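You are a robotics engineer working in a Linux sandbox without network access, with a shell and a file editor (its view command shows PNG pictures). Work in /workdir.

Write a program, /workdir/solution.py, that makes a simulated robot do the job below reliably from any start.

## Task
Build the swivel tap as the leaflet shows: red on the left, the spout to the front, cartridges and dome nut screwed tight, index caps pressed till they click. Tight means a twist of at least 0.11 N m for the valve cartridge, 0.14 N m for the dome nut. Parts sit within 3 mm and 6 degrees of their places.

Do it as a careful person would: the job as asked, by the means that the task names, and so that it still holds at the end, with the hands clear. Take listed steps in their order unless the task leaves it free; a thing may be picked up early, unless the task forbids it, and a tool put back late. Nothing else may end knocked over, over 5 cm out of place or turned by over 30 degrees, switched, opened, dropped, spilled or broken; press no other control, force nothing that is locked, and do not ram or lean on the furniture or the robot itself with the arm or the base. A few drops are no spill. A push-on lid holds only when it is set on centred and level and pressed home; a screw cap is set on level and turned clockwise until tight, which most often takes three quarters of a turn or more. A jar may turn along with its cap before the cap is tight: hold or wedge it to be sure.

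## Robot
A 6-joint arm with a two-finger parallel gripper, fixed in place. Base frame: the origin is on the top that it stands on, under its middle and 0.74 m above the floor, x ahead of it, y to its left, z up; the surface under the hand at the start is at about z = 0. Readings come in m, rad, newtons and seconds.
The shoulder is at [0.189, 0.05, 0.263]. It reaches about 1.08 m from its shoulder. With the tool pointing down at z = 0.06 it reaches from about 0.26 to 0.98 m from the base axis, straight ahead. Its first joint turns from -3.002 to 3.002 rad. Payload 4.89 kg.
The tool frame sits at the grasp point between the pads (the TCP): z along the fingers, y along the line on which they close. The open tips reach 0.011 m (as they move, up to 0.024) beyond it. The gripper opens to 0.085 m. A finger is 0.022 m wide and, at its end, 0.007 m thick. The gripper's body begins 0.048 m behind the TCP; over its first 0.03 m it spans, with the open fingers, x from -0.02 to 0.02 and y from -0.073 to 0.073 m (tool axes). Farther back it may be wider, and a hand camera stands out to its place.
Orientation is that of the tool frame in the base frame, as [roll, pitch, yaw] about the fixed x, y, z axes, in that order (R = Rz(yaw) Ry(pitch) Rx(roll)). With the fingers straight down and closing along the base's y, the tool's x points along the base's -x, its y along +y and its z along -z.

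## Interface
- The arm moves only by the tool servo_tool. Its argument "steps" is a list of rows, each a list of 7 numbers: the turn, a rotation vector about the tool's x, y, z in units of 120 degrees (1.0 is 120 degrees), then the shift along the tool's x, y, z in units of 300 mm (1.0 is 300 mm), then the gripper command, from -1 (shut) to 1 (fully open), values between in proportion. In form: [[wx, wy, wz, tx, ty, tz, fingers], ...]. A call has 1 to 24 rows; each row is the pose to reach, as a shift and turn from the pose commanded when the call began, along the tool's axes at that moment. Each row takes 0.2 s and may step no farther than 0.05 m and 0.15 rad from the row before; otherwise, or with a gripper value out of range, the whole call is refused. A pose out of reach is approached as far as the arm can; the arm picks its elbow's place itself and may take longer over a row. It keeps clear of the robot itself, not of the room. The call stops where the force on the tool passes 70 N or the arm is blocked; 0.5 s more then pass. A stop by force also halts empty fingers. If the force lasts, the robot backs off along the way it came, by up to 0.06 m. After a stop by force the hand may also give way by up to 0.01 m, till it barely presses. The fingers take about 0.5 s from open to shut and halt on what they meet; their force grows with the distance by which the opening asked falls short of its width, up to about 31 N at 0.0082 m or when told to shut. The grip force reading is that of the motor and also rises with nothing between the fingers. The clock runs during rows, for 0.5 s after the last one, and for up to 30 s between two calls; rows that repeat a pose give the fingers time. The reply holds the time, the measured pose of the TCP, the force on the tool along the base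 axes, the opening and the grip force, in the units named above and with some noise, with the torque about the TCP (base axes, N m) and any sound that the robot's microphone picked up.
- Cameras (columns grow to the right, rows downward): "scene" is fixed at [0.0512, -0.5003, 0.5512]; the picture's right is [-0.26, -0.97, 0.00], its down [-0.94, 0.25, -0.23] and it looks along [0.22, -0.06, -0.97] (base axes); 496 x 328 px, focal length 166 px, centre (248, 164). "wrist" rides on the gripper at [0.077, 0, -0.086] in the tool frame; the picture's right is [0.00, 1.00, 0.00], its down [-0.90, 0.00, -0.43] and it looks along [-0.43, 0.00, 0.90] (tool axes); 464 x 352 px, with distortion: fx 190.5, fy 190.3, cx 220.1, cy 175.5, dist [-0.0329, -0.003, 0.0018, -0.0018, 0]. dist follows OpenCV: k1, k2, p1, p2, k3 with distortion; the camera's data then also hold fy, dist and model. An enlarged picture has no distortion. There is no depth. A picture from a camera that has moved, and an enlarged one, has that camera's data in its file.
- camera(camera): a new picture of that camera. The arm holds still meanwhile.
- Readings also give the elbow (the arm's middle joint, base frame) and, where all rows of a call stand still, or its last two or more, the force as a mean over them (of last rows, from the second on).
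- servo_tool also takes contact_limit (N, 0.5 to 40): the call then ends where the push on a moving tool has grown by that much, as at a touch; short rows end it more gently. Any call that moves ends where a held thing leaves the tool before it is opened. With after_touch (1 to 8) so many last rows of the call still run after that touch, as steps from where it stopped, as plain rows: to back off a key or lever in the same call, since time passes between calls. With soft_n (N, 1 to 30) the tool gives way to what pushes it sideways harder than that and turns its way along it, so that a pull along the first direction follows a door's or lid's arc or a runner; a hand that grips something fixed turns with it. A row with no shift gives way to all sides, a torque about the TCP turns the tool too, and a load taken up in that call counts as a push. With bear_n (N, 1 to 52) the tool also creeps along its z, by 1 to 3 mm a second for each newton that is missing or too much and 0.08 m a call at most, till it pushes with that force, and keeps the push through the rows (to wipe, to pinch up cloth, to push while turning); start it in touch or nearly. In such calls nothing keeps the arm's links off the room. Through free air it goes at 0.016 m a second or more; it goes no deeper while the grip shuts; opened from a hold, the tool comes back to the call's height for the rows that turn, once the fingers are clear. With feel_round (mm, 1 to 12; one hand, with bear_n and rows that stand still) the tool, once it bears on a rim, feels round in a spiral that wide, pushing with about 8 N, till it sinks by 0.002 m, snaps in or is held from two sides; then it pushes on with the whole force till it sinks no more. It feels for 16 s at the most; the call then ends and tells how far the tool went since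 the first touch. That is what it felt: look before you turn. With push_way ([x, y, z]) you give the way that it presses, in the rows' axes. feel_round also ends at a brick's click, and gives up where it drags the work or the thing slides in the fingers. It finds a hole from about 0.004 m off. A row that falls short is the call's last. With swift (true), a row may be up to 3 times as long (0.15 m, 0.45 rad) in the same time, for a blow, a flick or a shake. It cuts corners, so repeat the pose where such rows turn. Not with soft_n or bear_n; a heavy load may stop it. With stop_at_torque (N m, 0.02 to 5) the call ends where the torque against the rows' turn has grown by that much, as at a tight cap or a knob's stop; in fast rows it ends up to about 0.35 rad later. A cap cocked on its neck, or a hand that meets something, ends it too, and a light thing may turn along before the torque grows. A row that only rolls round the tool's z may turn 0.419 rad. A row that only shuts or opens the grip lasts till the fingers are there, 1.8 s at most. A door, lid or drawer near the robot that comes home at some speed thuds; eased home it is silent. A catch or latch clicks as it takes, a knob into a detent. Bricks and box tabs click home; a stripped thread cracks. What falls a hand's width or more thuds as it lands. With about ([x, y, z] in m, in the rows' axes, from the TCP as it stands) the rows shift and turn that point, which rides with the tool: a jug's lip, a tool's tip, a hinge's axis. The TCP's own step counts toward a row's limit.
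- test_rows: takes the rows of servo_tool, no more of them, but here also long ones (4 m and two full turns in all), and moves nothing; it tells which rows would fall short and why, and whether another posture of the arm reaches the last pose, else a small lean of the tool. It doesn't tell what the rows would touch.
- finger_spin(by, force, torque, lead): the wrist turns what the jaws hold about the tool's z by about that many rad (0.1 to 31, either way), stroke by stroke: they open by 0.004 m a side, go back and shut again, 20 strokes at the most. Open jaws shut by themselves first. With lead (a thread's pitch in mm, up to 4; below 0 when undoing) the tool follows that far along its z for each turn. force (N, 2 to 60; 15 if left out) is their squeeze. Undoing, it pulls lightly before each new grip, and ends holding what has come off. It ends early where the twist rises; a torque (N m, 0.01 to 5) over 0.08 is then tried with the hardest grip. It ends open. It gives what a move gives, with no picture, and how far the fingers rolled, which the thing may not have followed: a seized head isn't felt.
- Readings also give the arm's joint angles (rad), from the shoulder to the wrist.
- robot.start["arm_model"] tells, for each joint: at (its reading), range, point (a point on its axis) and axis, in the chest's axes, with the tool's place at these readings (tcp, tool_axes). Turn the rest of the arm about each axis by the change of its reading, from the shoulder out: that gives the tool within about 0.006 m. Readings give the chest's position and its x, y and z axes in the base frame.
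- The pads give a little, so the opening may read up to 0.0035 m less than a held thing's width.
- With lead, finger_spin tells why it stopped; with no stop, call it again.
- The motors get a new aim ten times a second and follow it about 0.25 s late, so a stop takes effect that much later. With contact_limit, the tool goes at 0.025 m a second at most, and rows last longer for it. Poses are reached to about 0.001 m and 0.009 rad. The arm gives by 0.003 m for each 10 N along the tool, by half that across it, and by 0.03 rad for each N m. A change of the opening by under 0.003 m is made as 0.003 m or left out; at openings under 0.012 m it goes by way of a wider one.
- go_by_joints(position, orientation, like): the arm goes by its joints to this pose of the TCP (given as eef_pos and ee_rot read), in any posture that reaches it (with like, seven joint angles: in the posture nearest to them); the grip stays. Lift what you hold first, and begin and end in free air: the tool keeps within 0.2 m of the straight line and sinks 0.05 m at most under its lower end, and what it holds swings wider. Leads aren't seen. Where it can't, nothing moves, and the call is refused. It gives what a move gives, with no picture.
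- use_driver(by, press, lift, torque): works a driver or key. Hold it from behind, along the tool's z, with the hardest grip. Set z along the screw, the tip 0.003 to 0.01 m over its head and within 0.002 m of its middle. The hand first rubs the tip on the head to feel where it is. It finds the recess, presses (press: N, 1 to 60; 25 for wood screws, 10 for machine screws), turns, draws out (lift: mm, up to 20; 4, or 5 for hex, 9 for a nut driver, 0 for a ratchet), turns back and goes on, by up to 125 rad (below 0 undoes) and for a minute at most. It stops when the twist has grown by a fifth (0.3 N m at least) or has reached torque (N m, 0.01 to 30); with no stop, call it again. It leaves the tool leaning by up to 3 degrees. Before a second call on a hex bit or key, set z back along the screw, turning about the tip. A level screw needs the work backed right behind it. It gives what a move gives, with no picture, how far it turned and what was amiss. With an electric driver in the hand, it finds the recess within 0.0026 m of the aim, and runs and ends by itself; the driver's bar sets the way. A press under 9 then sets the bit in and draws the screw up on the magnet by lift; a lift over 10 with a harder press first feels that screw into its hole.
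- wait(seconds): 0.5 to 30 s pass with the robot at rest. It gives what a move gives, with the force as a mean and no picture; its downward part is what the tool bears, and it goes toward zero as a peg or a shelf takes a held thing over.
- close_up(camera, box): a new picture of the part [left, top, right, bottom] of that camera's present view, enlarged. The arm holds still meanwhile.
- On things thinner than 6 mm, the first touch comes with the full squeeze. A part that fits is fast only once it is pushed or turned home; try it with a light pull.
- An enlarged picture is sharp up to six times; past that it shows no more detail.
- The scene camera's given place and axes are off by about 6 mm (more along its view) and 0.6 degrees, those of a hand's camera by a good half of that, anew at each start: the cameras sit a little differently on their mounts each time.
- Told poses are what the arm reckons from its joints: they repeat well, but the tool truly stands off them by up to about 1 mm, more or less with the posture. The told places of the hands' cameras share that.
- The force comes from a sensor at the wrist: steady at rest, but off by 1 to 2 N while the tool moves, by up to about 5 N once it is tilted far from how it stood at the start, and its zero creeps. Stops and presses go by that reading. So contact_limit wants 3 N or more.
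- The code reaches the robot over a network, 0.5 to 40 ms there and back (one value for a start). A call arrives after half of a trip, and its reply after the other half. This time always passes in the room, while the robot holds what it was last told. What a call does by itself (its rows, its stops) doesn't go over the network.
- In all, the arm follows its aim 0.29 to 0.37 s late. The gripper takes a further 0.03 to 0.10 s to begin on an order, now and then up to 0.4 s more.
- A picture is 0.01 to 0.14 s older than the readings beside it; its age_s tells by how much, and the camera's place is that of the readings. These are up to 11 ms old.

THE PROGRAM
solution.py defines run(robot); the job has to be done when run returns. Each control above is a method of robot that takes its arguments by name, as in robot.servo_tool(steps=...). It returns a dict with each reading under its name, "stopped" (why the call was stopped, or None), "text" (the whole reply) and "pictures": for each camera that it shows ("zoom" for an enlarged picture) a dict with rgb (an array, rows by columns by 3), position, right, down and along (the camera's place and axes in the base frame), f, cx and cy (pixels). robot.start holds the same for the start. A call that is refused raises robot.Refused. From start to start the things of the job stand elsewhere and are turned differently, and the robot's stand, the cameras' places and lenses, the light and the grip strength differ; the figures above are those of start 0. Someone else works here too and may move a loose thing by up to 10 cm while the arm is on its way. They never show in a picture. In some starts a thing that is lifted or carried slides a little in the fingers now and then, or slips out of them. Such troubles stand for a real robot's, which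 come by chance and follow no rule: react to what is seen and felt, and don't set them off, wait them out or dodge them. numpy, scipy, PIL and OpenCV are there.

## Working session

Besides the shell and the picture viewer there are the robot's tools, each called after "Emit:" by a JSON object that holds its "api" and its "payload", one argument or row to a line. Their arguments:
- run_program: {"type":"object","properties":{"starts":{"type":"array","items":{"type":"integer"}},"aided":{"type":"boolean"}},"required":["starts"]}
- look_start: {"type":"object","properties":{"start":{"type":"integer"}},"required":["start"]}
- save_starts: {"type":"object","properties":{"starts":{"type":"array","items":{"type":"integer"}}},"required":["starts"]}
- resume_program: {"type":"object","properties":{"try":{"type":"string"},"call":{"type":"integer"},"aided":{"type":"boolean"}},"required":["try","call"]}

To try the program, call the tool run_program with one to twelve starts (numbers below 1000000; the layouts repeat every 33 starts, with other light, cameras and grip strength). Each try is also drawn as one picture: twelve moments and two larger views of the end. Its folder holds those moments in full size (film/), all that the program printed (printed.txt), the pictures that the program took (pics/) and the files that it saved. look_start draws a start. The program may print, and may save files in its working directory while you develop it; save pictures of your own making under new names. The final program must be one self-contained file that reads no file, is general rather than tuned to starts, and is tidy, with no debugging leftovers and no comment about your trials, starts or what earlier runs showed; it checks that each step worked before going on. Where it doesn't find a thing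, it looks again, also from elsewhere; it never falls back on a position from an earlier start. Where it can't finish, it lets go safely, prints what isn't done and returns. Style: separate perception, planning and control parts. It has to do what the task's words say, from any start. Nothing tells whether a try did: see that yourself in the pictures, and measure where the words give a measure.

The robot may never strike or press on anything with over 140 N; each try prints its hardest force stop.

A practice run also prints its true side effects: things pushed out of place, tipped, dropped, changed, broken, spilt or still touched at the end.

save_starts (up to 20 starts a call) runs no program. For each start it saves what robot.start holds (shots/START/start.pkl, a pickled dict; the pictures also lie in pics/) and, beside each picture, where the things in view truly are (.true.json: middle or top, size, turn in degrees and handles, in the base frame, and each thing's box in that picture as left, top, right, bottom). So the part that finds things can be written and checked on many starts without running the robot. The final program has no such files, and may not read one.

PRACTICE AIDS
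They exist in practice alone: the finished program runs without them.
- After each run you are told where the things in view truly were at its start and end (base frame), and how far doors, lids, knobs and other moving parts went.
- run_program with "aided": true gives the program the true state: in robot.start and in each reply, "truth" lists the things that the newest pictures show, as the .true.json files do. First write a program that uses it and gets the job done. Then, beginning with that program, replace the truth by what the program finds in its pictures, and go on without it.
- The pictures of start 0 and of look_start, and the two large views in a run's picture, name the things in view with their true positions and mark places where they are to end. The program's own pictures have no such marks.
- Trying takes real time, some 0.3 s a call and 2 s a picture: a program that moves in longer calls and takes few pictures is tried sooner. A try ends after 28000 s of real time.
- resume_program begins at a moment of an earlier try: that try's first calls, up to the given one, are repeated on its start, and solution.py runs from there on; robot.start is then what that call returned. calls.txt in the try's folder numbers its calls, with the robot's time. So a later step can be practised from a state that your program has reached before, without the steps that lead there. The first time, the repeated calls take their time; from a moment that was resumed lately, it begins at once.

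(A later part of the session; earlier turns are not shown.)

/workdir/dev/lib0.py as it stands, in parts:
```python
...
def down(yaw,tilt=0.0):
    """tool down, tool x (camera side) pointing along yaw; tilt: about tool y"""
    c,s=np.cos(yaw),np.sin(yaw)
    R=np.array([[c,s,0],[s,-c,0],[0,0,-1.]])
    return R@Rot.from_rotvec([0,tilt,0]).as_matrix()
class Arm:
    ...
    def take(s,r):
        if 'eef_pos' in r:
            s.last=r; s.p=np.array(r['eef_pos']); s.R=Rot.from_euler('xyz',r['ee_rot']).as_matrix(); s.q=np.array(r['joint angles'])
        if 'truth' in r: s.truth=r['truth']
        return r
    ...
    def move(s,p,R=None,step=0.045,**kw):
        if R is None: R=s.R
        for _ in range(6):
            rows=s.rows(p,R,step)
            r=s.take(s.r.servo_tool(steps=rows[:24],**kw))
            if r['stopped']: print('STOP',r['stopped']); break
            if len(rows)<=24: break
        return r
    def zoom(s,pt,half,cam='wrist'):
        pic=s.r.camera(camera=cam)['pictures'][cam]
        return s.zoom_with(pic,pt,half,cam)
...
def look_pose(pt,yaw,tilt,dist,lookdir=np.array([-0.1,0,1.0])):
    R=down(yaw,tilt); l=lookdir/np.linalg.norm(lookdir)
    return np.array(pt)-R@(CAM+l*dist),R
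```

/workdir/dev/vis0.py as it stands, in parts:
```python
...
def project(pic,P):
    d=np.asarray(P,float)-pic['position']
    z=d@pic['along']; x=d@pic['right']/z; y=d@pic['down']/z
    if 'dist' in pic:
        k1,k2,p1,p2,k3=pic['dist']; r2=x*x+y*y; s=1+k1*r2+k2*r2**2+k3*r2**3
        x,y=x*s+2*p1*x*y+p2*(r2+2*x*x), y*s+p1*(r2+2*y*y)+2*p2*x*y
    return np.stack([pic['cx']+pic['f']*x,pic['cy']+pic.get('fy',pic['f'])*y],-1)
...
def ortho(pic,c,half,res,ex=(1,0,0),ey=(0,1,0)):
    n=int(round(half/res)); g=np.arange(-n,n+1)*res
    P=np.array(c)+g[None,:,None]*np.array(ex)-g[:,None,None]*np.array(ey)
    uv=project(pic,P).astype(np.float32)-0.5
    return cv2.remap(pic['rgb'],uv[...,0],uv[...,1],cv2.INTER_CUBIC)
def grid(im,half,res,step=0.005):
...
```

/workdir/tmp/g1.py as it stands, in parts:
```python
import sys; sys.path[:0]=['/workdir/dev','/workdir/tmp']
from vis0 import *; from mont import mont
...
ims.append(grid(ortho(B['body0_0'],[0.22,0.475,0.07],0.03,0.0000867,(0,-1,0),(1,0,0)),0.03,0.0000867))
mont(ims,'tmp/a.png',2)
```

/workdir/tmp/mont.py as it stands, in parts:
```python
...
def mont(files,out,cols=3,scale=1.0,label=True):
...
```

```bash
cd /workdir; head -34 runs/008_start5/printed.txt; python3 - <<'EOF'
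import pickle,numpy as np
from scipy.spatial.transform import Rotation as Rot
P=pickle.load(open('runs/007_start5/cal5.pkl','rb'))
for k,p in P.items():
    if 'full' in k:
        C=np.stack([p['right'],p['down'],p['along']],1)
        print(k,np.round(p['q'],3),np.round(p['R'].T@(p['position']-p['p'])*1000,2),np.round(Rot.from_matrix(p['R'].T@C).as_euler('xyz'),4))
EOF
```

```text
arrive t 2.5 err [-0.2  0.6 -0.5] [0.6 2.  0.4] [1063  330 1845 2173 1571 -136]
wait t 3.5 err [-0.   0.2 -0.7] [-3.6 -2.  -0.6] [1061  328 1847 2176 1567 -138]
wait t 4.5 err [ 0.   0.3 -0.7] [-1.6 -2.  -0.6] [1061  328 1847 2176 1567 -138]
wait t 5.6 err [ 0.   0.3 -0.7] [-1.6 -2.  -0.6] [1061  328 1847 2176 1567 -138]
wait t 6.6 err [ 0.   0.3 -0.7] [-1.6 -2.  -0.6] [1061  328 1847 2176 1567 -138]
zero t 7.5 err [-0.   0.2 -0.7] [-1.6 -2.  -0.6] [1061  328 1847 2176 1567 -138]
zero t 8.3 err [ 0.   0.3 -0.7] [-1.6 -2.  -0.6] [1061  328 1847 2176 1567 -138]
zero t 9.2 err [ 0.   0.3 -0.7] [-1.6 -2.  -0.6] [1061  328 1847 2176 1567 -138]
step0 0.3 t 10.1 err [-0.3  0.2 -0.7] [-1.6 -2.  -0.6] [1061  328 1847 2176 1567 -138]
step0 0.3 t 11.0 err [ 0.2  0.2 -0.7] [-1.6 -2.  -0.6] [1061  326 1850 2176 1567 -138]
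step0 0.3 t 11.9 err [-0.   0.3 -0.7] [-1.6 -2.  -0.6] [1061  326 1850 2176 1567 -138]
step0 0.3 t 12.8 err [-0.3  0.3 -0.7] [-1.6 -2.  -0.6] [1061  326 1850 2176 1567 -138]
step0 0.3 t 13.7 err [-0.6  0.3 -0.7] [-1.6 -2.  -0.6] [1061  326 1850 2176 1567 -138]
step0 0.3 t 14.5 err [ 0.1 -0.  -0.7] [-1.6 -2.  -0.6] [1059  325 1854 2178 1567 -138]
step0 -0.3 t 15.4 err [ 0.4 -0.  -0.7] [-1.6 -2.  -0.6] [1059  325 1854 2178 1567 -138]
step0 -0.3 t 16.3 err [-0.3  0.2 -0.5] [-1.6  0.  -0.6] [1061  326 1850 2176 1567 -138]
step0 -0.3 t 17.2 err [ 0.   0.2 -0.5] [-1.6 -2.  -0.6] [1061  326 1850 2176 1567 -138]
step0 -0.3 t 18.1 err [ 0.3  0.2 -0.5] [-1.6 -2.  -0.6] [1061  326 1850 2176 1567 -138]
step0 -0.3 t 19.0 err [ 0.6  0.2 -0.5] [-1.6 -2.  -0.6] [1061  326 1850 2176 1567 -138]
step0 -0.3 t 19.8 err [-0.1  0.5 -0.6] [-1.6 -2.  -0.6] [1061  328 1847 2176 1567 -138]
step1 0.3 t 20.7 err [-0.3  0.1 -0.6] [-1.6 -2.  -0.6] [1061  328 1847 2176 1567 -138]
step1 0.3 t 21.6 err [ 0.   0.9 -0.3] [-1.6 -2.  -0.6] [1063  328 1847 2176 1569 -136]
step1 0.3 t 22.5 err [ 0.   0.5 -0.3] [-1.6 -2.  -0.6] [1063  328 1847 2176 1567 -136]
step1 0.3 t 23.4 err [ 0.   0.2 -0.3] [-1.6 -2.  -0.6] [1063  328 1847 2176 1567 -136]
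step1 0.3 t 24.3 err [ 0.  -0.1 -0.3] [-1.6 -2.  -0.6] [1063  328 1847 2176 1567 -136]
step1 0.3 t 25.1 err [ 0.1  0.6 -0.5] [-1.6 -2.  -0.6] [1065  328 1847 2176 1569 -134]
step1 -0.3 t 26.0 err [ 0.1  0.8 -0.5] [-1.6 -2.  -0.6] [1065  328 1847 2176 1567 -134]
step1 -0.3 t 26.9 err [ 0.   0.3 -0.5] [-3.6 -2.  -0.6] [1063  328 1847 2176 1567 -136]
step1 -0.3 t 27.8 err [ 0.1  0.7 -0.5] [-1.6 -2.  -0.6] [1063  328 1847 2176 1567 -136]
step1 -0.3 t 28.7 err [ 0.1  1.  -0.5] [-1.6 -2.  -0.6] [1063  328 1847 2176 1567 -136]
step1 -0.3 t 29.6 err [ 0.1  0.1 -0.5] [-3.6 -2.  -0.6] [1061  328 1847 2176 1567 -138]
step1 -0.3 t 30.4 err [-0.   0.4 -0.5] [-1.6 -2.  -0.6] [1061  328 1847 2176 1567 -138]
step2 0.3 t 31.3 err [-0.   0.4 -0.8] [-1.6 -2.  -0.6] [1061  328 1847 2176 1567 -138]
step2 0.3 t 32.2 err [-0.1  0.5 -0.2] [-1.6 -2.  -0.6] [1061  330 1848 2178 1567 -138]
full0 [ 1.058  0.387  0.     1.888  2.276  1.567 -0.14 ] [ 76.58   0.15 -86.2 ] [-0.4458  0.0018  1.5691]
full1 [1.063 0.394 0.    1.88  2.265 1.573 1.07 ] [ 77.17   0.32 -86.27] [-0.4442  0.      1.5699]
full2 [1.061 0.384 0.    1.897 2.29  1.573 2.257] [ 76.96  -0.21 -86.2 ] [-4.4330e-01  9.0000e-04  1.5691e+00]
full3 [1.061 0.389 0.    1.887 2.278 1.571 1.063] [ 76.9    0.31 -86.1 ] [-4.4470e-01  1.3000e-03  1.5702e+00]
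full4 [ 1.058  0.391  0.     1.885  2.272  1.566 -1.337] [ 76.52  -0.16 -86.09] [-0.4461 -0.0017  1.5697]
full5 [ 1.065  0.389  0.     1.887  2.279  1.576 -2.531] [ 76.64  -0.51 -86.32] [-4.4420e-01 -3.0000e-04  1.5699e+00]
full6 [ 1.065  0.237  0.     1.737  1.974  1.578 -2.531] [ 76.73  -0.31 -86.28] [-0.4443 -0.0028  1.5697]
full7 [ 1.063  0.234  0.     1.742  1.979  1.574 -1.339] [ 76.31  -0.21 -86.32] [-4.4500e-01 -6.0000e-04  1.5697e+00]
full8 [ 1.058  0.234  0.     1.744  1.979  1.564 -0.143] [ 76.53   0.46 -86.05] [-0.4457 -0.      1.57  ]
full9 [1.063 0.237 0.    1.738 1.972 1.573 1.056] [ 77.2    0.32 -86.3 ] [-4.4430e-01  1.3000e-03  1.5693e+00]
full10 [1.058 0.237 0.    1.737 1.969 1.566 2.253] [ 77.14  -0.13 -86.2 ] [-4.4350e-01  5.0000e-04  1.5686e+00]
full11 [1.117 0.532 0.    1.656 2.187 1.564 2.321] [ 76.84   0.16 -86.37] [-4.4290e-01 -1.2000e-03  1.5693e+00]
full12 [1.121 0.532 0.    1.653 2.18  1.571 1.122] [ 76.97   0.5  -86.15] [-0.4452  0.002   1.5692]
full13 [ 1.121  0.534  0.     1.653  2.182  1.573 -0.072] [ 76.47   0.24 -86.12] [-4.4620e-01  1.1000e-03  1.5678e+00]
full14 [ 1.121  0.532  0.     1.656  2.187  1.573 -1.278] [ 76.49  -0.42 -86.15] [-4.4560e-01  7.0000e-04  1.5701e+00]
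full15 [ 1.121  0.534  0.     1.656  2.192  1.567 -2.478] [ 76.8   -0.24 -86.25] [-4.4370e-01 -1.3000e-03  1.5693e+00]
full16 [ 0.984  0.244  0.     2.098  2.344  1.566 -2.615] [ 77.01  -0.28 -86.4 ] [-4.4490e-01 -1.3000e-03  1.5683e+00]
full17 [ 0.986  0.246  0.     2.094  2.34   1.569 -1.414] [ 76.21  -0.24 -86.45] [-0.4449 -0.0016  1.569 ]
full18 [ 0.984  0.246  0.     2.098  2.346  1.573 -0.216] [ 76.6    0.17 -86.4 ] [-4.4600e-01  1.3000e-03  1.5696e+00]
full19 [0.983 0.244 0.    2.1   2.346 1.564 0.988] [ 76.73   0.27 -86.22] [-4.4500e-01  1.4000e-03  1.5693e+00]
full20 [0.986 0.25  0.    2.093 2.339 1.573 2.183] [ 77.22   0.1  -86.13] [-4.4400e-01 -7.0000e-04  1.5702e+00]
```

```bash
cd /workdir; cat > tmp/cal1.py <<'EOF'
import sys; sys.path[:0]=['/workdir/dev','/workdir/tmp']
from vis0 import *; from mont import mont
from scipy.spatial.transform import Rotation as Rot
from scipy.optimize import least_squares
P=pickle.load(open('runs/007_start5/cal5.pkl','rb'))
def sample(img,uv):
    uv=(uv-0.5).astype(np.float32)
    return cv2.remap(img,uv[...,0],uv[...,1],cv2.INTER_LINEAR,borderMode=cv2.BORDER_CONSTANT,borderValue=np.nan)
def edges(pic,feat,c,r,w,n=72):
    a=np.arange(n)*2*np.pi/n; e=np.stack([np.cos(a),np.sin(a),0*a],1)
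    t=np.linspace(-w,w,61)
    Pt=np.array(c)+e[:,None]*(r+t)[None,:,None]
    S=sample(feat,project(pic,Pt))
    G=-np.gradient(gaussian_filter(S,(0,2)),axis=1)
    ok=np.isfinite(G).all(1); G=np.nan_to_num(G)
    k=np.clip(G.argmax(1),1,59); i=np.arange(n)
    d=0.5*(G[i,k-1]-G[i,k+1])/(G[i,k-1]-2*G[i,k]+G[i,k+1]-1e-9)
    rr=r+t[k]+np.clip(d,-1,1)*(t[1]-t[0])
    return (np.array(c)+e*rr[:,None])[ok]
def fitc(pts):
    c=pts[:,:2].mean(0)
    f=least_squares(lambda x:(np.hypot(*(pts[:,:2]-x[:2]).T)-x[2])*1000,[*c,0.008],loss='cauchy',f_scale=0.1,x_scale=1e-3)
    return f.x,(np.abs(f.fun)<0.2).mean()
obs=[]
for i in range(21):
    pic=P[f'body{i}']; im=pic['rgb'].astype(np.float32); R,G,B=im[...,0],im[...,1],im[...,2]
    for j,(feat,c,r) in enumerate([(R-(G+B)/2,[0.174,0.6305,0.032],0.008),(B-(R+G)/2,[0.1748,0.4765,0.032],0.008)]):
        c=np.array(c); ok=True
        # coarse
        o=ortho({**pic,'rgb':feat},c,0.02,0.0005); o=cv2.GaussianBlur(o,(0,0),8); v,u=np.unravel_index(o.argmax(),o.shape)
        c[:2]+=np.array([u-40,40-v])*0.0005
        for w in(0.003,0.0015):
            pts=edges(pic,feat,c,r,w)
            if len(pts)<60: ok=False;break
            x,q=fitc(pts); c[:2]=x[:2]
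        if ok and q>0.9 and abs(x[2]-r)<0.001:
            obs.append((i,j,project(pic,c),x[2])); print(i,j,np.round(x*1000,2),round(q,2))
def solve(mode,idx=None,extra=False):
    O=[o for o in obs if idx is None or o[0] in idx]
    def res(x):
        out=[]
        for i,j,uv,r in O:
            pic=P[f'body{i}']; fp=P[f'full{i}']
            if mode=='cam': C=np.stack([pic['right'],pic['down'],pic['along']],1); pos=pic['position']
            else:
                C=fp['R']@Rot.from_euler('xyz',[-0.4446,0,np.pi/2]).as_matrix(); pos=fp['p']+fp['R']@[0.0768,0,-0.0862]
                if mode=='mix': C=np.stack([pic['right'],pic['down'],pic['along']],1); pos=fp['p']+C@Rot.from_euler('xyz',[-0.4446,0,np.pi/2]).as_matrix().T@[0.0768,0,-0.0862]
            Tl=C@Rot.from_euler('xyz',[-0.4446,0,np.pi/2]).as_matrix().T
            pos=pos+Tl@x[:3]/1000; C2=Tl@Rot.from_rotvec(x[3:6]/1000).as_matrix()@Tl.T@C
            if extra: C2=Rot.from_rotvec([x[10]/1000,x[11]/1000,0]).as_matrix()@C2
            d=C2@[(uv[0]-pic['cx'])/pic['f'],(uv[1]-pic['cy'])/pic['f'],1]
            p=pos+d*(0.032-pos[2])/d[2]
            out.append(p[:2]*1000-x[6+2*j:8+2*j])
        return np.ravel(out)
    f=least_squares(res,np.zeros(12 if extra else 10))
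    print(mode,np.round(f.x,2),'rms',np.round(f.fun.std(),3),'dist',np.round(np.linalg.norm(f.x[6:8]-f.x[8:10]),2))
    return f,O
for m in['cam','eef','mix']:
    f,O=solve(m); solve(m,extra=True)
f,O=solve('cam')
for o,r in zip(O,f.fun.reshape(-1,2)): print(o[0],o[1],np.round(r,2),end='; ')
print()
for idx in[range(6),range(6,11),range(11),range(11,16),range(16,21),[0,2,5,8],[0,2,5]]: solve('cam',list(idx))
EOF
python3 tmp/cal1.py
```

```text
2 0 [176.53 630.67   8.19] 0.94
8 1 [169.15 472.58   8.15] 0.92
11 0 [176.97 629.15   8.17] 0.9
18 1 [169.52 474.06   8.19] 0.9
cam [ -12.95 -137.95    2.2    -2.16   -6.39   -3.06   54.08  566.68  302.83
  437.24] rms 0.0 dist 280.42
cam [   2.85 -123.49   33.47   15.04  -85.75  -18.77   58.43  539.95  286.86
  397.36 -171.1    38.93] rms 0.0 dist 269.28
eef [ -13.69 -137.73    1.84   -1.95   -7.95   -3.88   54.72  565.55  303.26
  437.6 ] rms 0.0 dist 279.54
eef [   2.78 -123.39   33.01   14.78  -87.4   -18.6    58.88  539.34  287.21
  397.14 -170.77   38.31] rms 0.0 dist 268.98
mix [ -13.59 -122.92    2.25   -3.84   -5.76   -4.79   68.67  571.59  288.81
  442.7 ] rms 0.0 dist 255.11
mix [   2.95 -123.5    33.1    13.86  -86.04  -21.     58.51  539.83  286.57
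  397.12 -170.3    39.91] rms 0.0 dist 269.03
cam [ -12.95 -137.95    2.2    -2.16   -6.39   -3.06   54.08  566.68  302.83
  437.24] rms 0.0 dist 280.42
2 0 [-0.  0.]; 8 1 [-0.  0.]; 11 0 [ 0. -0.]; 18 1 [ 0. -0.]; 
cam [-254.86 -193.6    -3.77   41.39  -54.41   -3.98   86.22  308.24    0.
    0.  ] rms 0.0 dist 320.07
cam [236.06  -6.1  -19.16   1.83  80.62  -3.11   0.     0.    79.19 222.54] rms 0.0 dist 236.21
cam [ -18.19 -133.24  -20.71   13.81   55.68  -10.73   50.24  576.01  296.6
  420.47] rms 0.0 dist 291.36
cam [-233.99 -178.44 -105.63   46.09  -62.55    3.25   81.66  282.73    0.
    0.  ] rms 0.0 dist 294.28
cam [239.93  -0.44  57.88   2.33  48.26  -8.97   0.     0.    86.07 223.89] rms 0.0 dist 239.86
cam [ -18.19 -133.24  -20.71   13.81   55.68  -10.73   50.24  576.01  296.6
  420.47] rms 0.0 dist 291.36
cam [-254.86 -193.6    -3.77   41.39  -54.41   -3.98   86.22  308.24    0.
    0.  ] rms 0.0 dist 320.07
```

```bash
cd /workdir; cat > tmp/cal2.py <<'EOF'
exec(open('tmp/cal1.py').read().split('obs=[]')[0])
ims=[]
for i in [0,1,2,3,6,8]:
    pic=P[f'body{i}']; im=pic['rgb'].astype(np.float32); R,G,B=im[...,0],im[...,1],im[...,2]
    print(pic['f'],pic['cx'],pic['cy'],im.shape)
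    for j,(feat,c,r) in enumerate([(R-(G+B)/2,[0.174,0.6305,0.032],0.008),(B-(R+G)/2,[0.1748,0.4765,0.032],0.008)]):
        c=np.array(c)
        o=ortho({**pic,'rgb':feat},c,0.02,0.0005); o=cv2.GaussianBlur(o,(0,0),8); v,u=np.unravel_index(o.argmax(),o.shape)
        c[:2]+=np.array([u-40,40-v])*0.0005
        for w in(0.003,0.0015):
            pts=edges(pic,feat,c,r,w); x,q=fitc(pts); c[:2]=x[:2]
        print(i,j,np.round(x*1000,2),q,np.round((np.hypot(*(pts[:,:2]-x[:2]).T)-x[2])*1e5)[::3])
        ims.append(ortho(pic,c,0.015,0.0001)[:,:,::-1].copy())
mont(ims,'tmp/a.png',4)
EOF
python3 tmp/cal2.py
```

```text
304.9 208.0 205.7 (354, 464, 3)
0 0 [169.13 627.58   8.17] 0.6388888888888888 [-22. -40.   5.   0. -40. -44. -21.  15.  12.   6. -30.  41. -26.  21.
  -2.   1.  10.  18. -13.  -1.  -0.   3.  -3.  52.]
0 1 [169.82 472.49   8.21] 0.875 [  6.  19.   8.  21.  10.   4. -14.  -9. -13.  -3. -26.   6.   5.  16.
   2. -19. -30.  17.  10.  -0.  -4.  -4.   6.  -6.]
297.7 232.4 217.5 (354, 464, 3)
1 0 [171.65 631.61   8.2 ] 0.7777777777777778 [  5.  23. -21.  -1.   8.  12.  16.   1.  -2.  -8.  11.  -9. -16.  -7.
  15.   1.  15.   4.  17.   2. -22.   5.  -8. -22.]
1 1 [172.07 476.55   8.17] 0.7916666666666666 [ 38. -21.  18.  -3.  -8.  12.  15.  -1. -17. -11.  19. -19.   5. -20.
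   6. -17. -22.   8.  25.  17.  -4.   2.  13. -12.]
305.5 255.3 205.6 (354, 464, 3)
2 0 [176.53 630.67   8.19] 0.9444444444444444 [-24.   3.  -4. -12.   6. -12.   6.   6.   6.  11.   8.  -5.  -1.  -7.
   3.   9.  -3.   3.   2.  14.   2. -14.  -6.  14.]
2 1 [177.1  476.25   8.15] 0.6666666666666666 [-56.  15.  28.  12.  12. -23.  10. -44. -19.  -4.   9. -17.  12. -28.
  -1.  13.  27.  21.  40.  -4. -15.  -6.  -7.   3.]
297.7 232.4 218.3 (354, 464, 3)
3 0 [171.72 631.73   8.19] 0.8472222222222222 [-19.  33.  10.   1. -11.   2.  10.  12.  -3.   6.  -4.   1.  -2.   9.
  13.   4.  22. -14.  -3. -10. -23.  -4.  -5.  -1.]
3 1 [172.13 476.65   8.2 ] 0.8194444444444444 [  4.  -5.  -1.  -1. -37. -11.  13. -23.  19.   9.  18.  13. -14.   0.
   0.   1. -20.  15.   9.  30.  24.  -9.   8.  17.]
495.8 243.3 257.6 (354, 464, 3)
6 0 [177.99 624.6    8.07] 0.8333333333333334 [ -3. -11. -27.  17.  14.  -2.   8.  -9.  -6. -10.   1.  -2.   1.   4.
 -22.  -5. -16.  -3.  15. -22. -22.  17.   4.   6.]
6 1 [178.57 470.68   8.09] 0.8055555555555556 [ -4.   2. -19.   4.   2. -10.  17.  31.  19.  29.  10.   6.  20.  -5.
   0.   5.   7. -10.  13.  21. -15.  -1.   3.  -7.]
479.8 212.8 289.3 (354, 464, 3)
8 0 [168.46 626.55   8.14] 0.7361111111111112 [-13. -28.  -6.  30. -26.   5.  11.   0.  -4.  31.   3. -22.  30.  17.
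  -6.   5. -15.  -3. -16.  -4.  17.   7.  -8.  -2.]
8 1 [169.15 472.58   8.15] 0.9166666666666666 [-20.  -4.   7.   6.  -1.   2.   1.  -8. -20. -16.  -9.  24.  19.  -4.
 -10.   6. -11. -16.  20.   2. -13.  11.   6.   1.]
```

View /workdir/tmp/a.png

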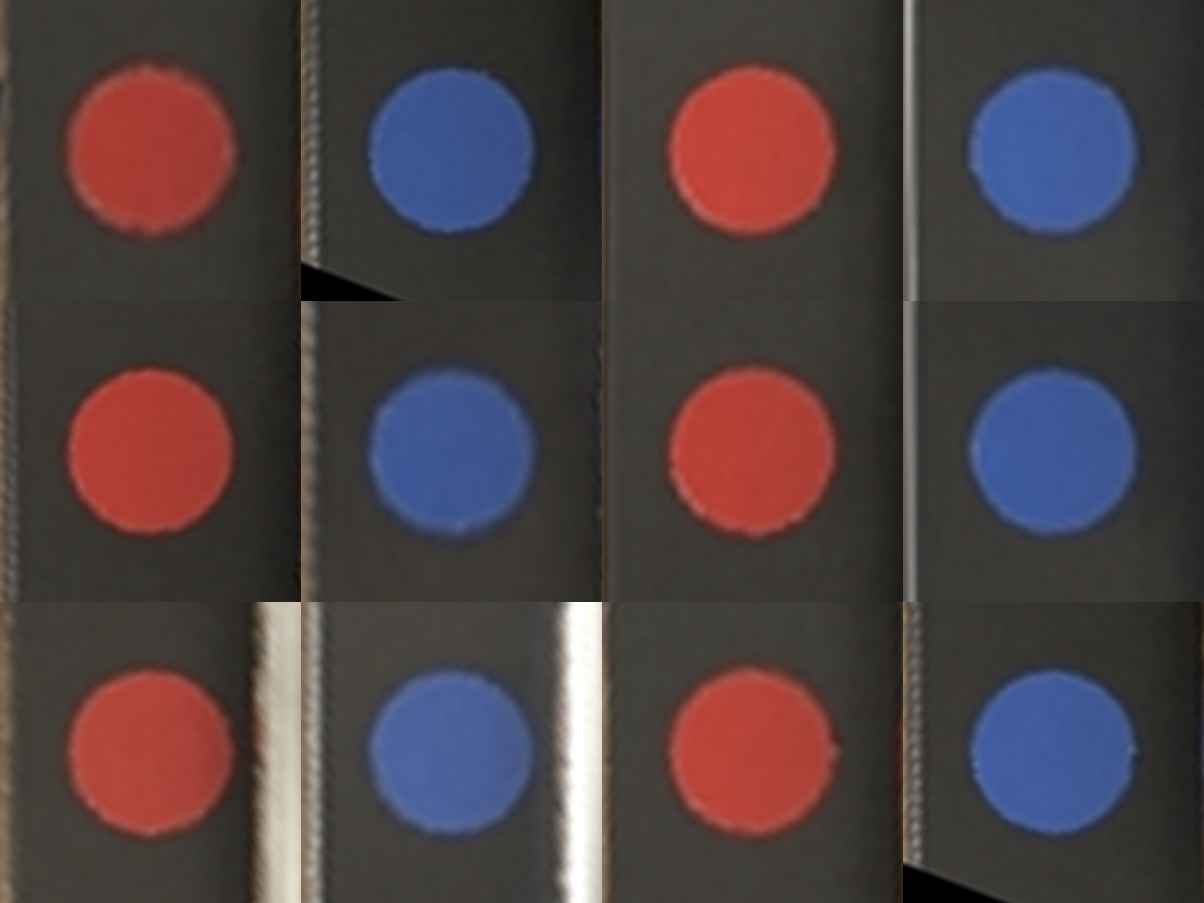

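```bash
cd /workdir; sed -i 's/f_scale=0.1,/f_scale=0.4,/; s/np.abs(f.fun)<0.2/np.abs(f.fun)<0.5/; s/; print(i,j,np.round(x\*1000,2),round(q,2))//; s/(0,2)),axis/(0,5)),axis/' tmp/cal1.py; python3 tmp/cal1.py
```

```text
cam [ -2.71  -2.57   4.59   4.31  -2.87   4.76 174.59 626.43 174.47 474.59] rms 0.15 dist 151.84
cam [ -2.71  -2.66   4.54   4.    -3.01   4.62 175.15 625.99 175.03 474.16
  -1.56  -2.19] rms 0.1 dist 151.83
eef [ -2.85  -2.57   4.5    4.42  -2.54   3.41 174.84 625.74 174.71 473.88] rms 0.178 dist 151.86
eef [-2.9200e+00 -2.5600e+00  4.5300e+00  4.4400e+00 -2.3800e+00  3.5200e+00
  1.7515e+02  6.2589e+02  1.7502e+02  4.7407e+02  6.0000e-01 -1.1700e+00] rms 0.17 dist 151.82
mix [ -2.75  -2.55   4.62   4.07  -2.92   4.82 174.79 625.98 174.68 474.15] rms 0.133 dist 151.83
mix [ -2.75  -2.6    4.59   3.89  -3.01   4.73 175.12 625.71 175.   473.89
  -0.96  -1.26] rms 0.116 dist 151.82
cam [ -2.71  -2.57   4.59   4.31  -2.87   4.76 174.59 626.43 174.47 474.59] rms 0.15 dist 151.84
0 0 [ 0.07 -0.06]; 0 1 [0.17 0.06]; 1 0 [-0.05 -0.18]; 1 1 [-0.08 -0.11]; 2 0 [ 0.16 -0.14]; 2 1 [0.05 0.13]; 3 0 [ 0.05 -0.08]; 3 1 [-0.05 -0.03]; 4 0 [-0.05  0.11]; 4 1 [ 0.07 -0.02]; 5 0 [-0.15 -0.13]; 5 1 [-0.06 -0.24]; 6 0 [-0.11  0.25]; 6 1 [-0.04  0.17]; 7 0 [-0.22  0.14]; 7 1 [-0.22  0.02]; 8 0 [-0.15  0.22]; 8 1 [-0.08  0.2 ]; 9 0 [-0.27  0.24]; 9 1 [-0.28  0.15]; 10 0 [-0.23  0.04]; 10 1 [-0.3   0.15]; 11 0 [ 0.18 -0.15]; 12 0 [0.12 0.07]; 12 1 [ 0.09 -0.02]; 13 0 [-0.13 -0.25]; 14 0 [ 0.13 -0.13]; 14 1 [ 0.15 -0.06]; 15 0 [ 0.33 -0.06]; 16 0 [0.07 0.1 ]; 16 1 [ 0.28 -0.08]; 17 1 [-0.19 -0.02]; 18 0 [0.15 0.09]; 18 1 [ 0.2 -0.1]; 19 0 [ 0.12 -0.08]; 19 1 [ 0.1  -0.15]; 20 1 [ 0.17 -0.04]; 
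cam [-6.0100e+00 -3.6400e+00  1.2150e+01  4.9100e+00 -3.8000e-01 -1.3640e+01
  1.7486e+02  6.2293e+02  1.7746e+02  4.7681e+02] rms 0.089 dist 146.15
cam [ -0.99  -2.25  -1.73   6.1   -3.82   1.46 173.33 627.87 173.77 473.03] rms 0.071 dist 154.84
cam [-2.1800e+00 -5.1000e-01  4.0100e+00  4.6300e+00 -3.8300e+00  3.1240e+01
  1.7630e+02  6.2773e+02  1.7218e+02  4.7554e+02] rms 0.13 dist 152.24
cam [ -9.08   5.91  23.58   3.38  -5.44 130.28 178.17 631.41 160.85 494.4 ] rms 0.067 dist 138.1
cam [ -4.09  -6.62   7.59   3.37  -2.71 -48.66 167.6  622.02 175.45 472.43] rms 0.092 dist 149.8
cam [  -3.77  -10.8     4.09    5.63   -0.97 -111.05  166.52  621.12  184.02
  470.22] rms 0.076 dist 151.92
cam [ -22.69   -8.49   59.65    5.28   -3.33 -118.59  179.21  603.32  192.92
  492.22] rms 0.051 dist 111.94
```

```bash
cd /workdir; cat >> dev/vis0.py <<'EOF'
from scipy.spatial.transform import Rotation as Rot
CR=Rot.from_euler('xyz',[-0.4446,0,np.pi/2]).as_matrix()
def fix(pic,x=np.array([-2.71,-2.6,4.55,4.1,-3,4.7])):
    C=np.stack([pic['right'],pic['down'],pic['along']],1); Tl=C@CR.T
    C2=Tl@Rot.from_rotvec(x[3:6]/1000).as_matrix()@Tl.T@C
    return {**pic,'position':pic['position']+Tl@x[:3]/1000,'right':C2[:,0],'down':C2[:,1],'along':C2[:,2]}
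EOF
cat dev/lib0.py > solution.py; cat >> solution.py <<'EOF'
def run(robot):
    a=Arm(robot)
    pics={}
    def go(p,R):
        a.move([a.p[0],a.p[1],max(a.p[2],0.3)])
        a.take(robot.go_by_joints(position=[p[0],p[1],0.3],orientation=list(Rot.from_matrix(R).as_euler('xyz'))))
        a.move(p,R); a.take(robot.wait(seconds=0.5))
    c=np.array([0.359,0.272,0.041])
    p,R=look_pose(c,np.radians(32),-0.9,0.22,np.array([-0.3,0,1.0])); print(p)
    try:
        go(p,R); pics['cart_side']=a.zoom(c,0.045); pics['stand_side']=a.zoom([0.37,0.255,0.03],0.1)
    except robot.Refused as e: print(e)
    c=np.array([0.364,0.155,0.048])
    p,R=look_pose(c,np.radians(-37),-1.0,0.26,np.array([-0.3,0,1.0])); print(p)
    try:
        go(p,R); pics['spout_side']=a.zoom(c,0.075); pics['hub_side']=a.zoom([0.403,0.205,0.035],0.035)
    except robot.Refused as e: print(e)
    for n,c in [('hub',[0.403,0.205,0.05]),('tip',[0.325,0.10,0.07])]:
        p,R=look_pose(c,np.radians(0),0,0.2,np.array([0,0,1.0])); go(p,R); pics[n+'_top']=a.zoom(c,0.03); pics[n+'_wide']=a.zoom([0.364,0.155,0.05],0.08)
    go([0.3,0.0,0.3],down(np.pi)); pics['base']=robot.camera(camera='wrist')['pictures']['wrist']
    go([0.0,0.5,0.08],down(np.pi*1.5))
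    for w in [0.085,0.07,0.058,0.048,0.038,0.028,0.019,0.008,0]:
        a.grip=w/0.085*2-1
        a.take(robot.servo_tool(steps=[[0,0,0,0,0,0,a.grip]]))
        a.move([0,0.5,0.03],down(np.pi*1.5))
        r=a.move([0,0.5,0.005],down(np.pi*1.5),step=0.002,contact_limit=4)
        z=a.p[2]; f=r['force']
        r=a.take(robot.wait(seconds=0.5))
        print(w,r['opening'],r['grip_force'],'z',z,f,a.p[2],r['force'])
        a.take(robot.servo_tool(steps=[[0,0,0,0,0,-0.01/0.3,a.grip]])); print('   after 10 up',a.p[2])
        a.move([0,0.5,0.04],down(np.pi*1.5))
    pickle.dump(pics,open('more5.pkl','wb'))
EOF
```

```text
(no output)
```

Emit:
{"api": "run_program", "payload": {
  "starts": [5],
  "aided": true
}}

```text
start 5: the program ran to its end; ended at 112 s after 95 calls; force stops 0; side effects: none; picture: runs/009_start5/film.png
truly, at the start (base frame, m): base ring middle [0.113, 0.356, 0.005], turned 105.0 degrees; valve shroud middle [0.137, 0.67, 0.015], turned 118.0 degrees; fluted handle middle [0.432, 0.811, 0.012], turned -98.0 degrees; base ring middle [0.355, 0.792, 0.005], turned -119.0 degrees; valve shroud middle [0.404, 0.509, 0.015], turned 26.0 degrees; fluted handle middle [0.343, 0.684, 0.012], turned 37.0 degrees; bearing ring middle [0.162, 0.81, 0.005], turned 152.0 degrees; swivel spout middle [0.364, 0.155, 0.048], turned -37.0 degrees; valve cartridge middle [0.359, 0.272, 0.041], turned -58.0 degrees; index cap middle [0.338, 0.527, 0.006], turned -71.0 degrees; valve cartridge middle [0.33, 0.318, 0.041], turned -58.0 degrees; index cap middle [0.338, 0.453, 0.006], turned -82.0 degrees; dome nut middle [0.181, 0.373, 0.01], turned -126.0 degrees; peg stand middle [0.37, 0.255, 0.027], turned -58.0 degrees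; leaflet middle [0.588, 0.545, 0.133], turned -91.0 degrees
truly, at the end (base frame, m): base ring middle [0.113, 0.356, 0.005], turned 105.0 degrees; valve shroud middle [0.137, 0.67, 0.015], turned 118.0 degrees; fluted handle middle [0.432, 0.811, 0.012], turned -98.0 degrees; base ring middle [0.355, 0.792, 0.005], turned -119.0 degrees; valve shroud middle [0.404, 0.509, 0.015], turned 26.0 degrees; fluted handle middle [0.343, 0.684, 0.012], turned 37.0 degrees; bearing ring middle [0.162, 0.81, 0.005], turned 152.0 degrees; swivel spout middle [0.364, 0.155, 0.048], turned -37.0 degrees; valve cartridge middle [0.359, 0.272, 0.041], turned -58.0 degrees; valve cartridge middle [0.33, 0.318, 0.041], turned -58.0 degrees; dome nut middle [0.181, 0.373, 0.01], turned -126.0 degrees; peg stand middle [0.37, 0.255, 0.027], turned -58.0 degrees
[0.43458652 0.3192317  0.12932526]
[0.47257612 0.07318202 0.13801469]
STOP stopped in row 13: the force on the tool changed by as much as was asked; the commanded pose now lies on the row's line, as far along as the tool got
0.085 0.0851 0.6 z 0.0107 [0.7, 0.6, 1.1] 0.0108 [0.8, 0.3, 0.5]
   after 10 up 0.0202
STOP stopped in row 10: the force on the tool changed by as much as was asked; the commanded pose now lies on the row's line, as far along as the tool got
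0.07 0.0699 0.0 z 0.016 [-0.4, 0.5, 1.1] 0.016 [0.2, 0.4, 0.9]
   after 10 up 0.0263
STOP stopped in row 8: the force on the tool changed by as much as was asked; the commanded pose now lies on the row's line, as far along as the tool got
0.058 0.058 0.2 z 0.0195 [0.1, 0.0, 0.7] 0.0195 [0.2, 0.4, 0.5]
   after 10 up 0.0296
STOP stopped in row 7: the force on the tool changed by as much as was asked; the commanded pose now lies on the row's line, as far along as the tool got
0.048 0.0481 0.1 z 0.0211 [0.5, 0.7, 1.3] 0.0211 [0.7, 0.8, 0.9]
   after 10 up 0.0311
STOP stopped in row 6: the force on the tool changed by as much as was asked; the commanded pose now lies on the row's line, as far along as the tool got
0.038 0.0384 0.0 z 0.0229 [0.6, 0.1, 1.4] 0.0229 [0.5, 0.0, 1.1]
   after 10 up 0.0322
STOP stopped in row 6: the force on the tool changed by as much as was asked; the commanded pose now lies on the row's line, as far along as the tool got
0.028 0.0283 0.1 z 0.0236 [0.4, 0.0, 0.9] 0.0236 [0.9, 0.1, 0.5]
   after 10 up 0.0331
STOP stopped in row 6: the force on the tool changed by as much as was asked; the commanded pose now lies on the row's line, as far along as the tool got
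0.019 0.0192 0.0 z 0.0241 [0.7, 0.4, 1.0] 0.0241 [0.6, 0.4, 0.6]
   after 10 up 0.0336
STOP stopped in row 5: the force on the tool changed by as much as was asked; the commanded pose now lies on the row's line, as far along as the tool got
0.008 0.0084 0.0 z 0.0243 [0.4, 0.1, 1.1] 0.0244 [0.4, 0.2, 1.0]
   after 10 up 0.0338
STOP stopped in row 5: the force on the tool changed by as much as was asked; the commanded pose now lies on the row's line, as far along as the tool got
0 0.0 31.0 z 0.024 [0.9, 1.1, 1.4] 0.024 [0.7, 0.9, 1.0]
   after 10 up 0.0336
```

```bash
cd /workdir; cat > tmp/g2.py <<'EOF'
import sys; sys.path[:0]=['/workdir/dev','/workdir/tmp']
from vis0 import *; from mont import mont
M={k:fix(v) for k,v in pickle.load(open('runs/009_start5/more5.pkl','rb')).items()}
ims=[]
a=np.radians(-58); e=(np.cos(a),np.sin(a),0)
ims.append(grid(ortho(M['cart_side'],[0.359,0.272,0.04],0.04,0.000125,e,(0,0,1)),0.04,0.000125))
ims.append(grid(ortho(M['stand_side'],[0.37,0.255,0.04],0.12,0.000375,e,(0,0,1)),0.12,0.000375,0.01))
a=np.radians(-127); e=(np.cos(a),np.sin(a),0)
ims.append(grid(ortho(M['spout_side'],[0.364,0.155,0.04],0.09,0.00028125,e,(0,0,1)),0.09,0.00028125,0.01))
ims.append(grid(ortho(M['hub_side'],[0.403,0.205,0.04],0.04,0.000125,e,(0,0,1)),0.04,0.000125))
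ims.append(grid(ortho(M['hub_wide'],[0.364,0.155,0.05],0.09,0.00028125),0.09,0.00028125,0.01))
ims.append(grid(ortho(M['base'],[0.1,0,0.1],0.3,0.0009375),0.3,0.0009375,0.025))
mont(ims,'tmp/a.png',3)
EOF
python3 tmp/g2.py
```

```text
(no output)
```

View /workdir/tmp/a.png

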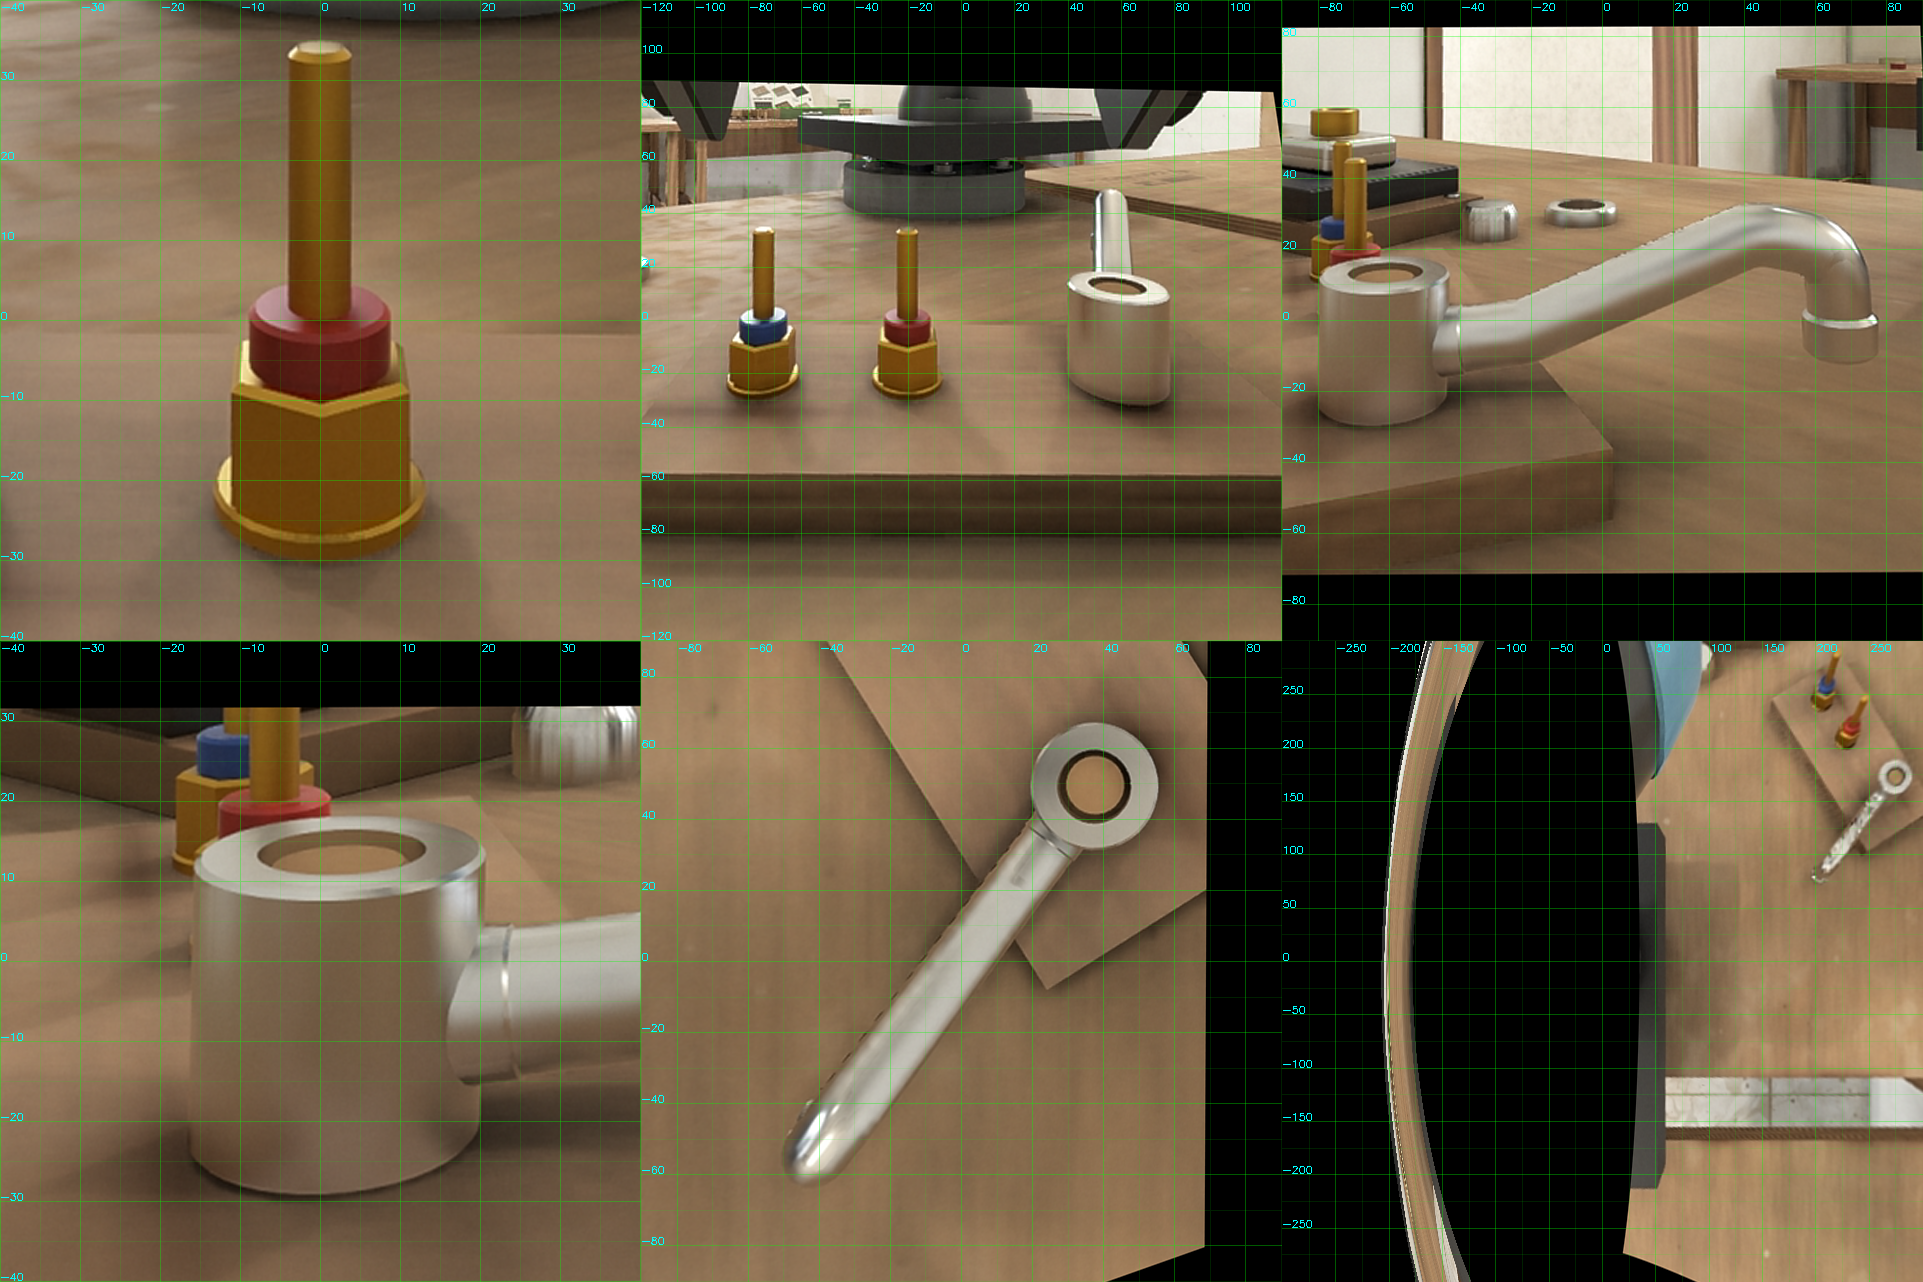

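```bash
cd /workdir; cat > tmp/g3.py <<'EOF'
import sys; sys.path[:0]=['/workdir/dev','/workdir/tmp']
from vis0 import *; from mont import mont
from scipy.optimize import minimize
from scipy.signal import find_peaks
M={k:fix(v) for f in ['runs/009_start5/more5.pkl','runs/006_start5/parts5.pkl','runs/005_start5/body5.pkl'] for k,v in pickle.load(open(f,'rb')).items()}
def prof(pic,c,rs):
    a=np.arange(90)*2*np.pi/90; e=np.stack([np.cos(a),np.sin(a),0*a],1)
    uv=(project(pic,np.array(c)+e[:,None]*rs[None,:,None])-0.5).astype(np.float32)
    return cv2.remap(pic['rgb'].astype(np.float32),uv[...,0],uv[...,1],cv2.INTER_LINEAR)
rs=np.arange(0.001,0.027,0.00005)
for k,c in [('ring0_top',[0.113,0.356,0.010]),('shroud1_top',[0.137,0.67,0.03]),('handle2_top',[0.432,0.811,0.024]),('ring6_top',[0.162,0.81,0.009]),('cartridge8_top',[0.359,0.272,0.076]),('cartridge8_top',[0.359,0.272,0.042]),('cap9_top',[0.338,0.527,0.013]),('nut12_top',[0.181,0.373,0.0205]),('hub_top',[0.402,0.204,0.053]),('body0_0',[0.218,0.474,0.07]),('body0_1',[0.218,0.55,0.112])]:
    def f(x):
        S=prof(M[k],[c[0]+x[0]/1000,c[1]+x[1]/1000,c[2]],rs).mean(0); return -(np.diff(gaussian_filter(S,(3,0)),axis=0)**2).sum()
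    best=min([(f([x,y]),x,y) for x in np.arange(-2,2.1,.5) for y in np.arange(-2,2.1,.5)])
    x=minimize(f,best[1:],method='Nelder-Mead',options=dict(initial_simplex=np.array(best[1:])+np.array([[0,0],[.3,0],[0,.3]]))).x
    cc=[c[0]+x[0]/1000,c[1]+x[1]/1000,c[2]]
    S=prof(M[k],cc,rs).mean(0); g=np.linalg.norm(np.gradient(gaussian_filter(S,(2,0)),axis=0),axis=1)
    pk,_=find_peaks(g,prominence=0.8)
    print(k,np.round(np.array(cc)*1000,2),[(round(rs[p]*1000,2),round(float(g[p]),1)) for p in pk])
EOF
python3 tmp/g3.py | sed 's/np.float64//g'
cat > tmp/lay.py <<'EOF'
import sys; sys.path[:0]=['/workdir/dev','/workdir/tmp']
from vis0 import *; from mont import mont
import json
ims=[]
for s in range(20):
    d=pickle.load(open(f'shots/{s}/start.pkl','rb'))
    T={}
    for c in ['scene','wrist']:
        for t in json.load(open(f'shots/{s}/pics/000_{c}.true.json'))['things']: T[(t['name'],tuple(t['centre']))]=t
    c=np.mean([k[1] for k in T if 'ring' in k[0] or 'handle' in k[0] or 'shroud' in k[0] or 'nut' in k[0]],0); c[2]=0.032
    ims.append(ortho(d['pictures']['scene'],c,0.45,0.0025)[:,:,::-1].copy())
    cv2.putText(ims[-1],str(s),(5,25),0,1,(0,255,255),2)
mont(ims,'tmp/a.png',5)
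EOF
python3 tmp/lay.py
```

```text
ring0_top [112.72 356.11  10.  ] [((14.6), 13.7), ((15.35), 12.3), ((22.05), 10.4), ((23.1), 5.2)]
shroud1_top [136.45 670.69  30.  ] [((9.4), 28.8), ((18.55), 15.6), ((19.85), 5.0), ((25.0), 1.6), ((26.45), 0.9)]
handle2_top [431.28 810.45  24.  ] [((3.7), 22.3), ((5.0), 4.8), ((20.25), 3.3), ((22.05), 3.8)]
ring6_top [161.86 810.17   9.  ] [((10.2), 18.5), ((11.3), 5.3), ((17.8), 4.1), ((18.5), 22.3)]
cartridge8_top [358.94 272.22  76.  ] [((2.9), 3.0), ((3.9), 11.5), ((6.85), 2.5), ((9.4), 2.3), ((22.7), 1.6), ((24.75), 0.8), ((25.6), 0.8)]
cartridge8_top [358.44 272.68  42.  ] [((3.55), 2.7), ((4.7), 10.6), ((8.25), 2.2), ((11.4), 1.9)]
cap9_top [337.12 527.45  13.  ] [((7.8), 6.4), ((9.1), 4.3), ((26.25), 1.1)]
nut12_top [181.12 373.55  20.5 ] [((13.7), 13.0), ((15.9), 4.2)]
hub_top [401.56 204.67  53.  ] [((8.0), 16.0), ((8.85), 2.5), ((9.8), 17.4), ((10.6), 6.4), ((16.55), 1.0), ((17.3), 9.9), ((25.15), 0.9)]
body0_0 [217.7  475.41  70.  ] [((9.0), 7.1), ((9.85), 5.7), ((15.35), 5.5), ((25.7), 2.1)]
body0_1 [217.78 550.51 112.  ] [((4.95), 12.1), ((5.85), 9.7), ((7.3), 1.4), ((7.8), 1.5), ((8.9), 5.4), ((22.05), 1.7), ((24.85), 1.0)]
```

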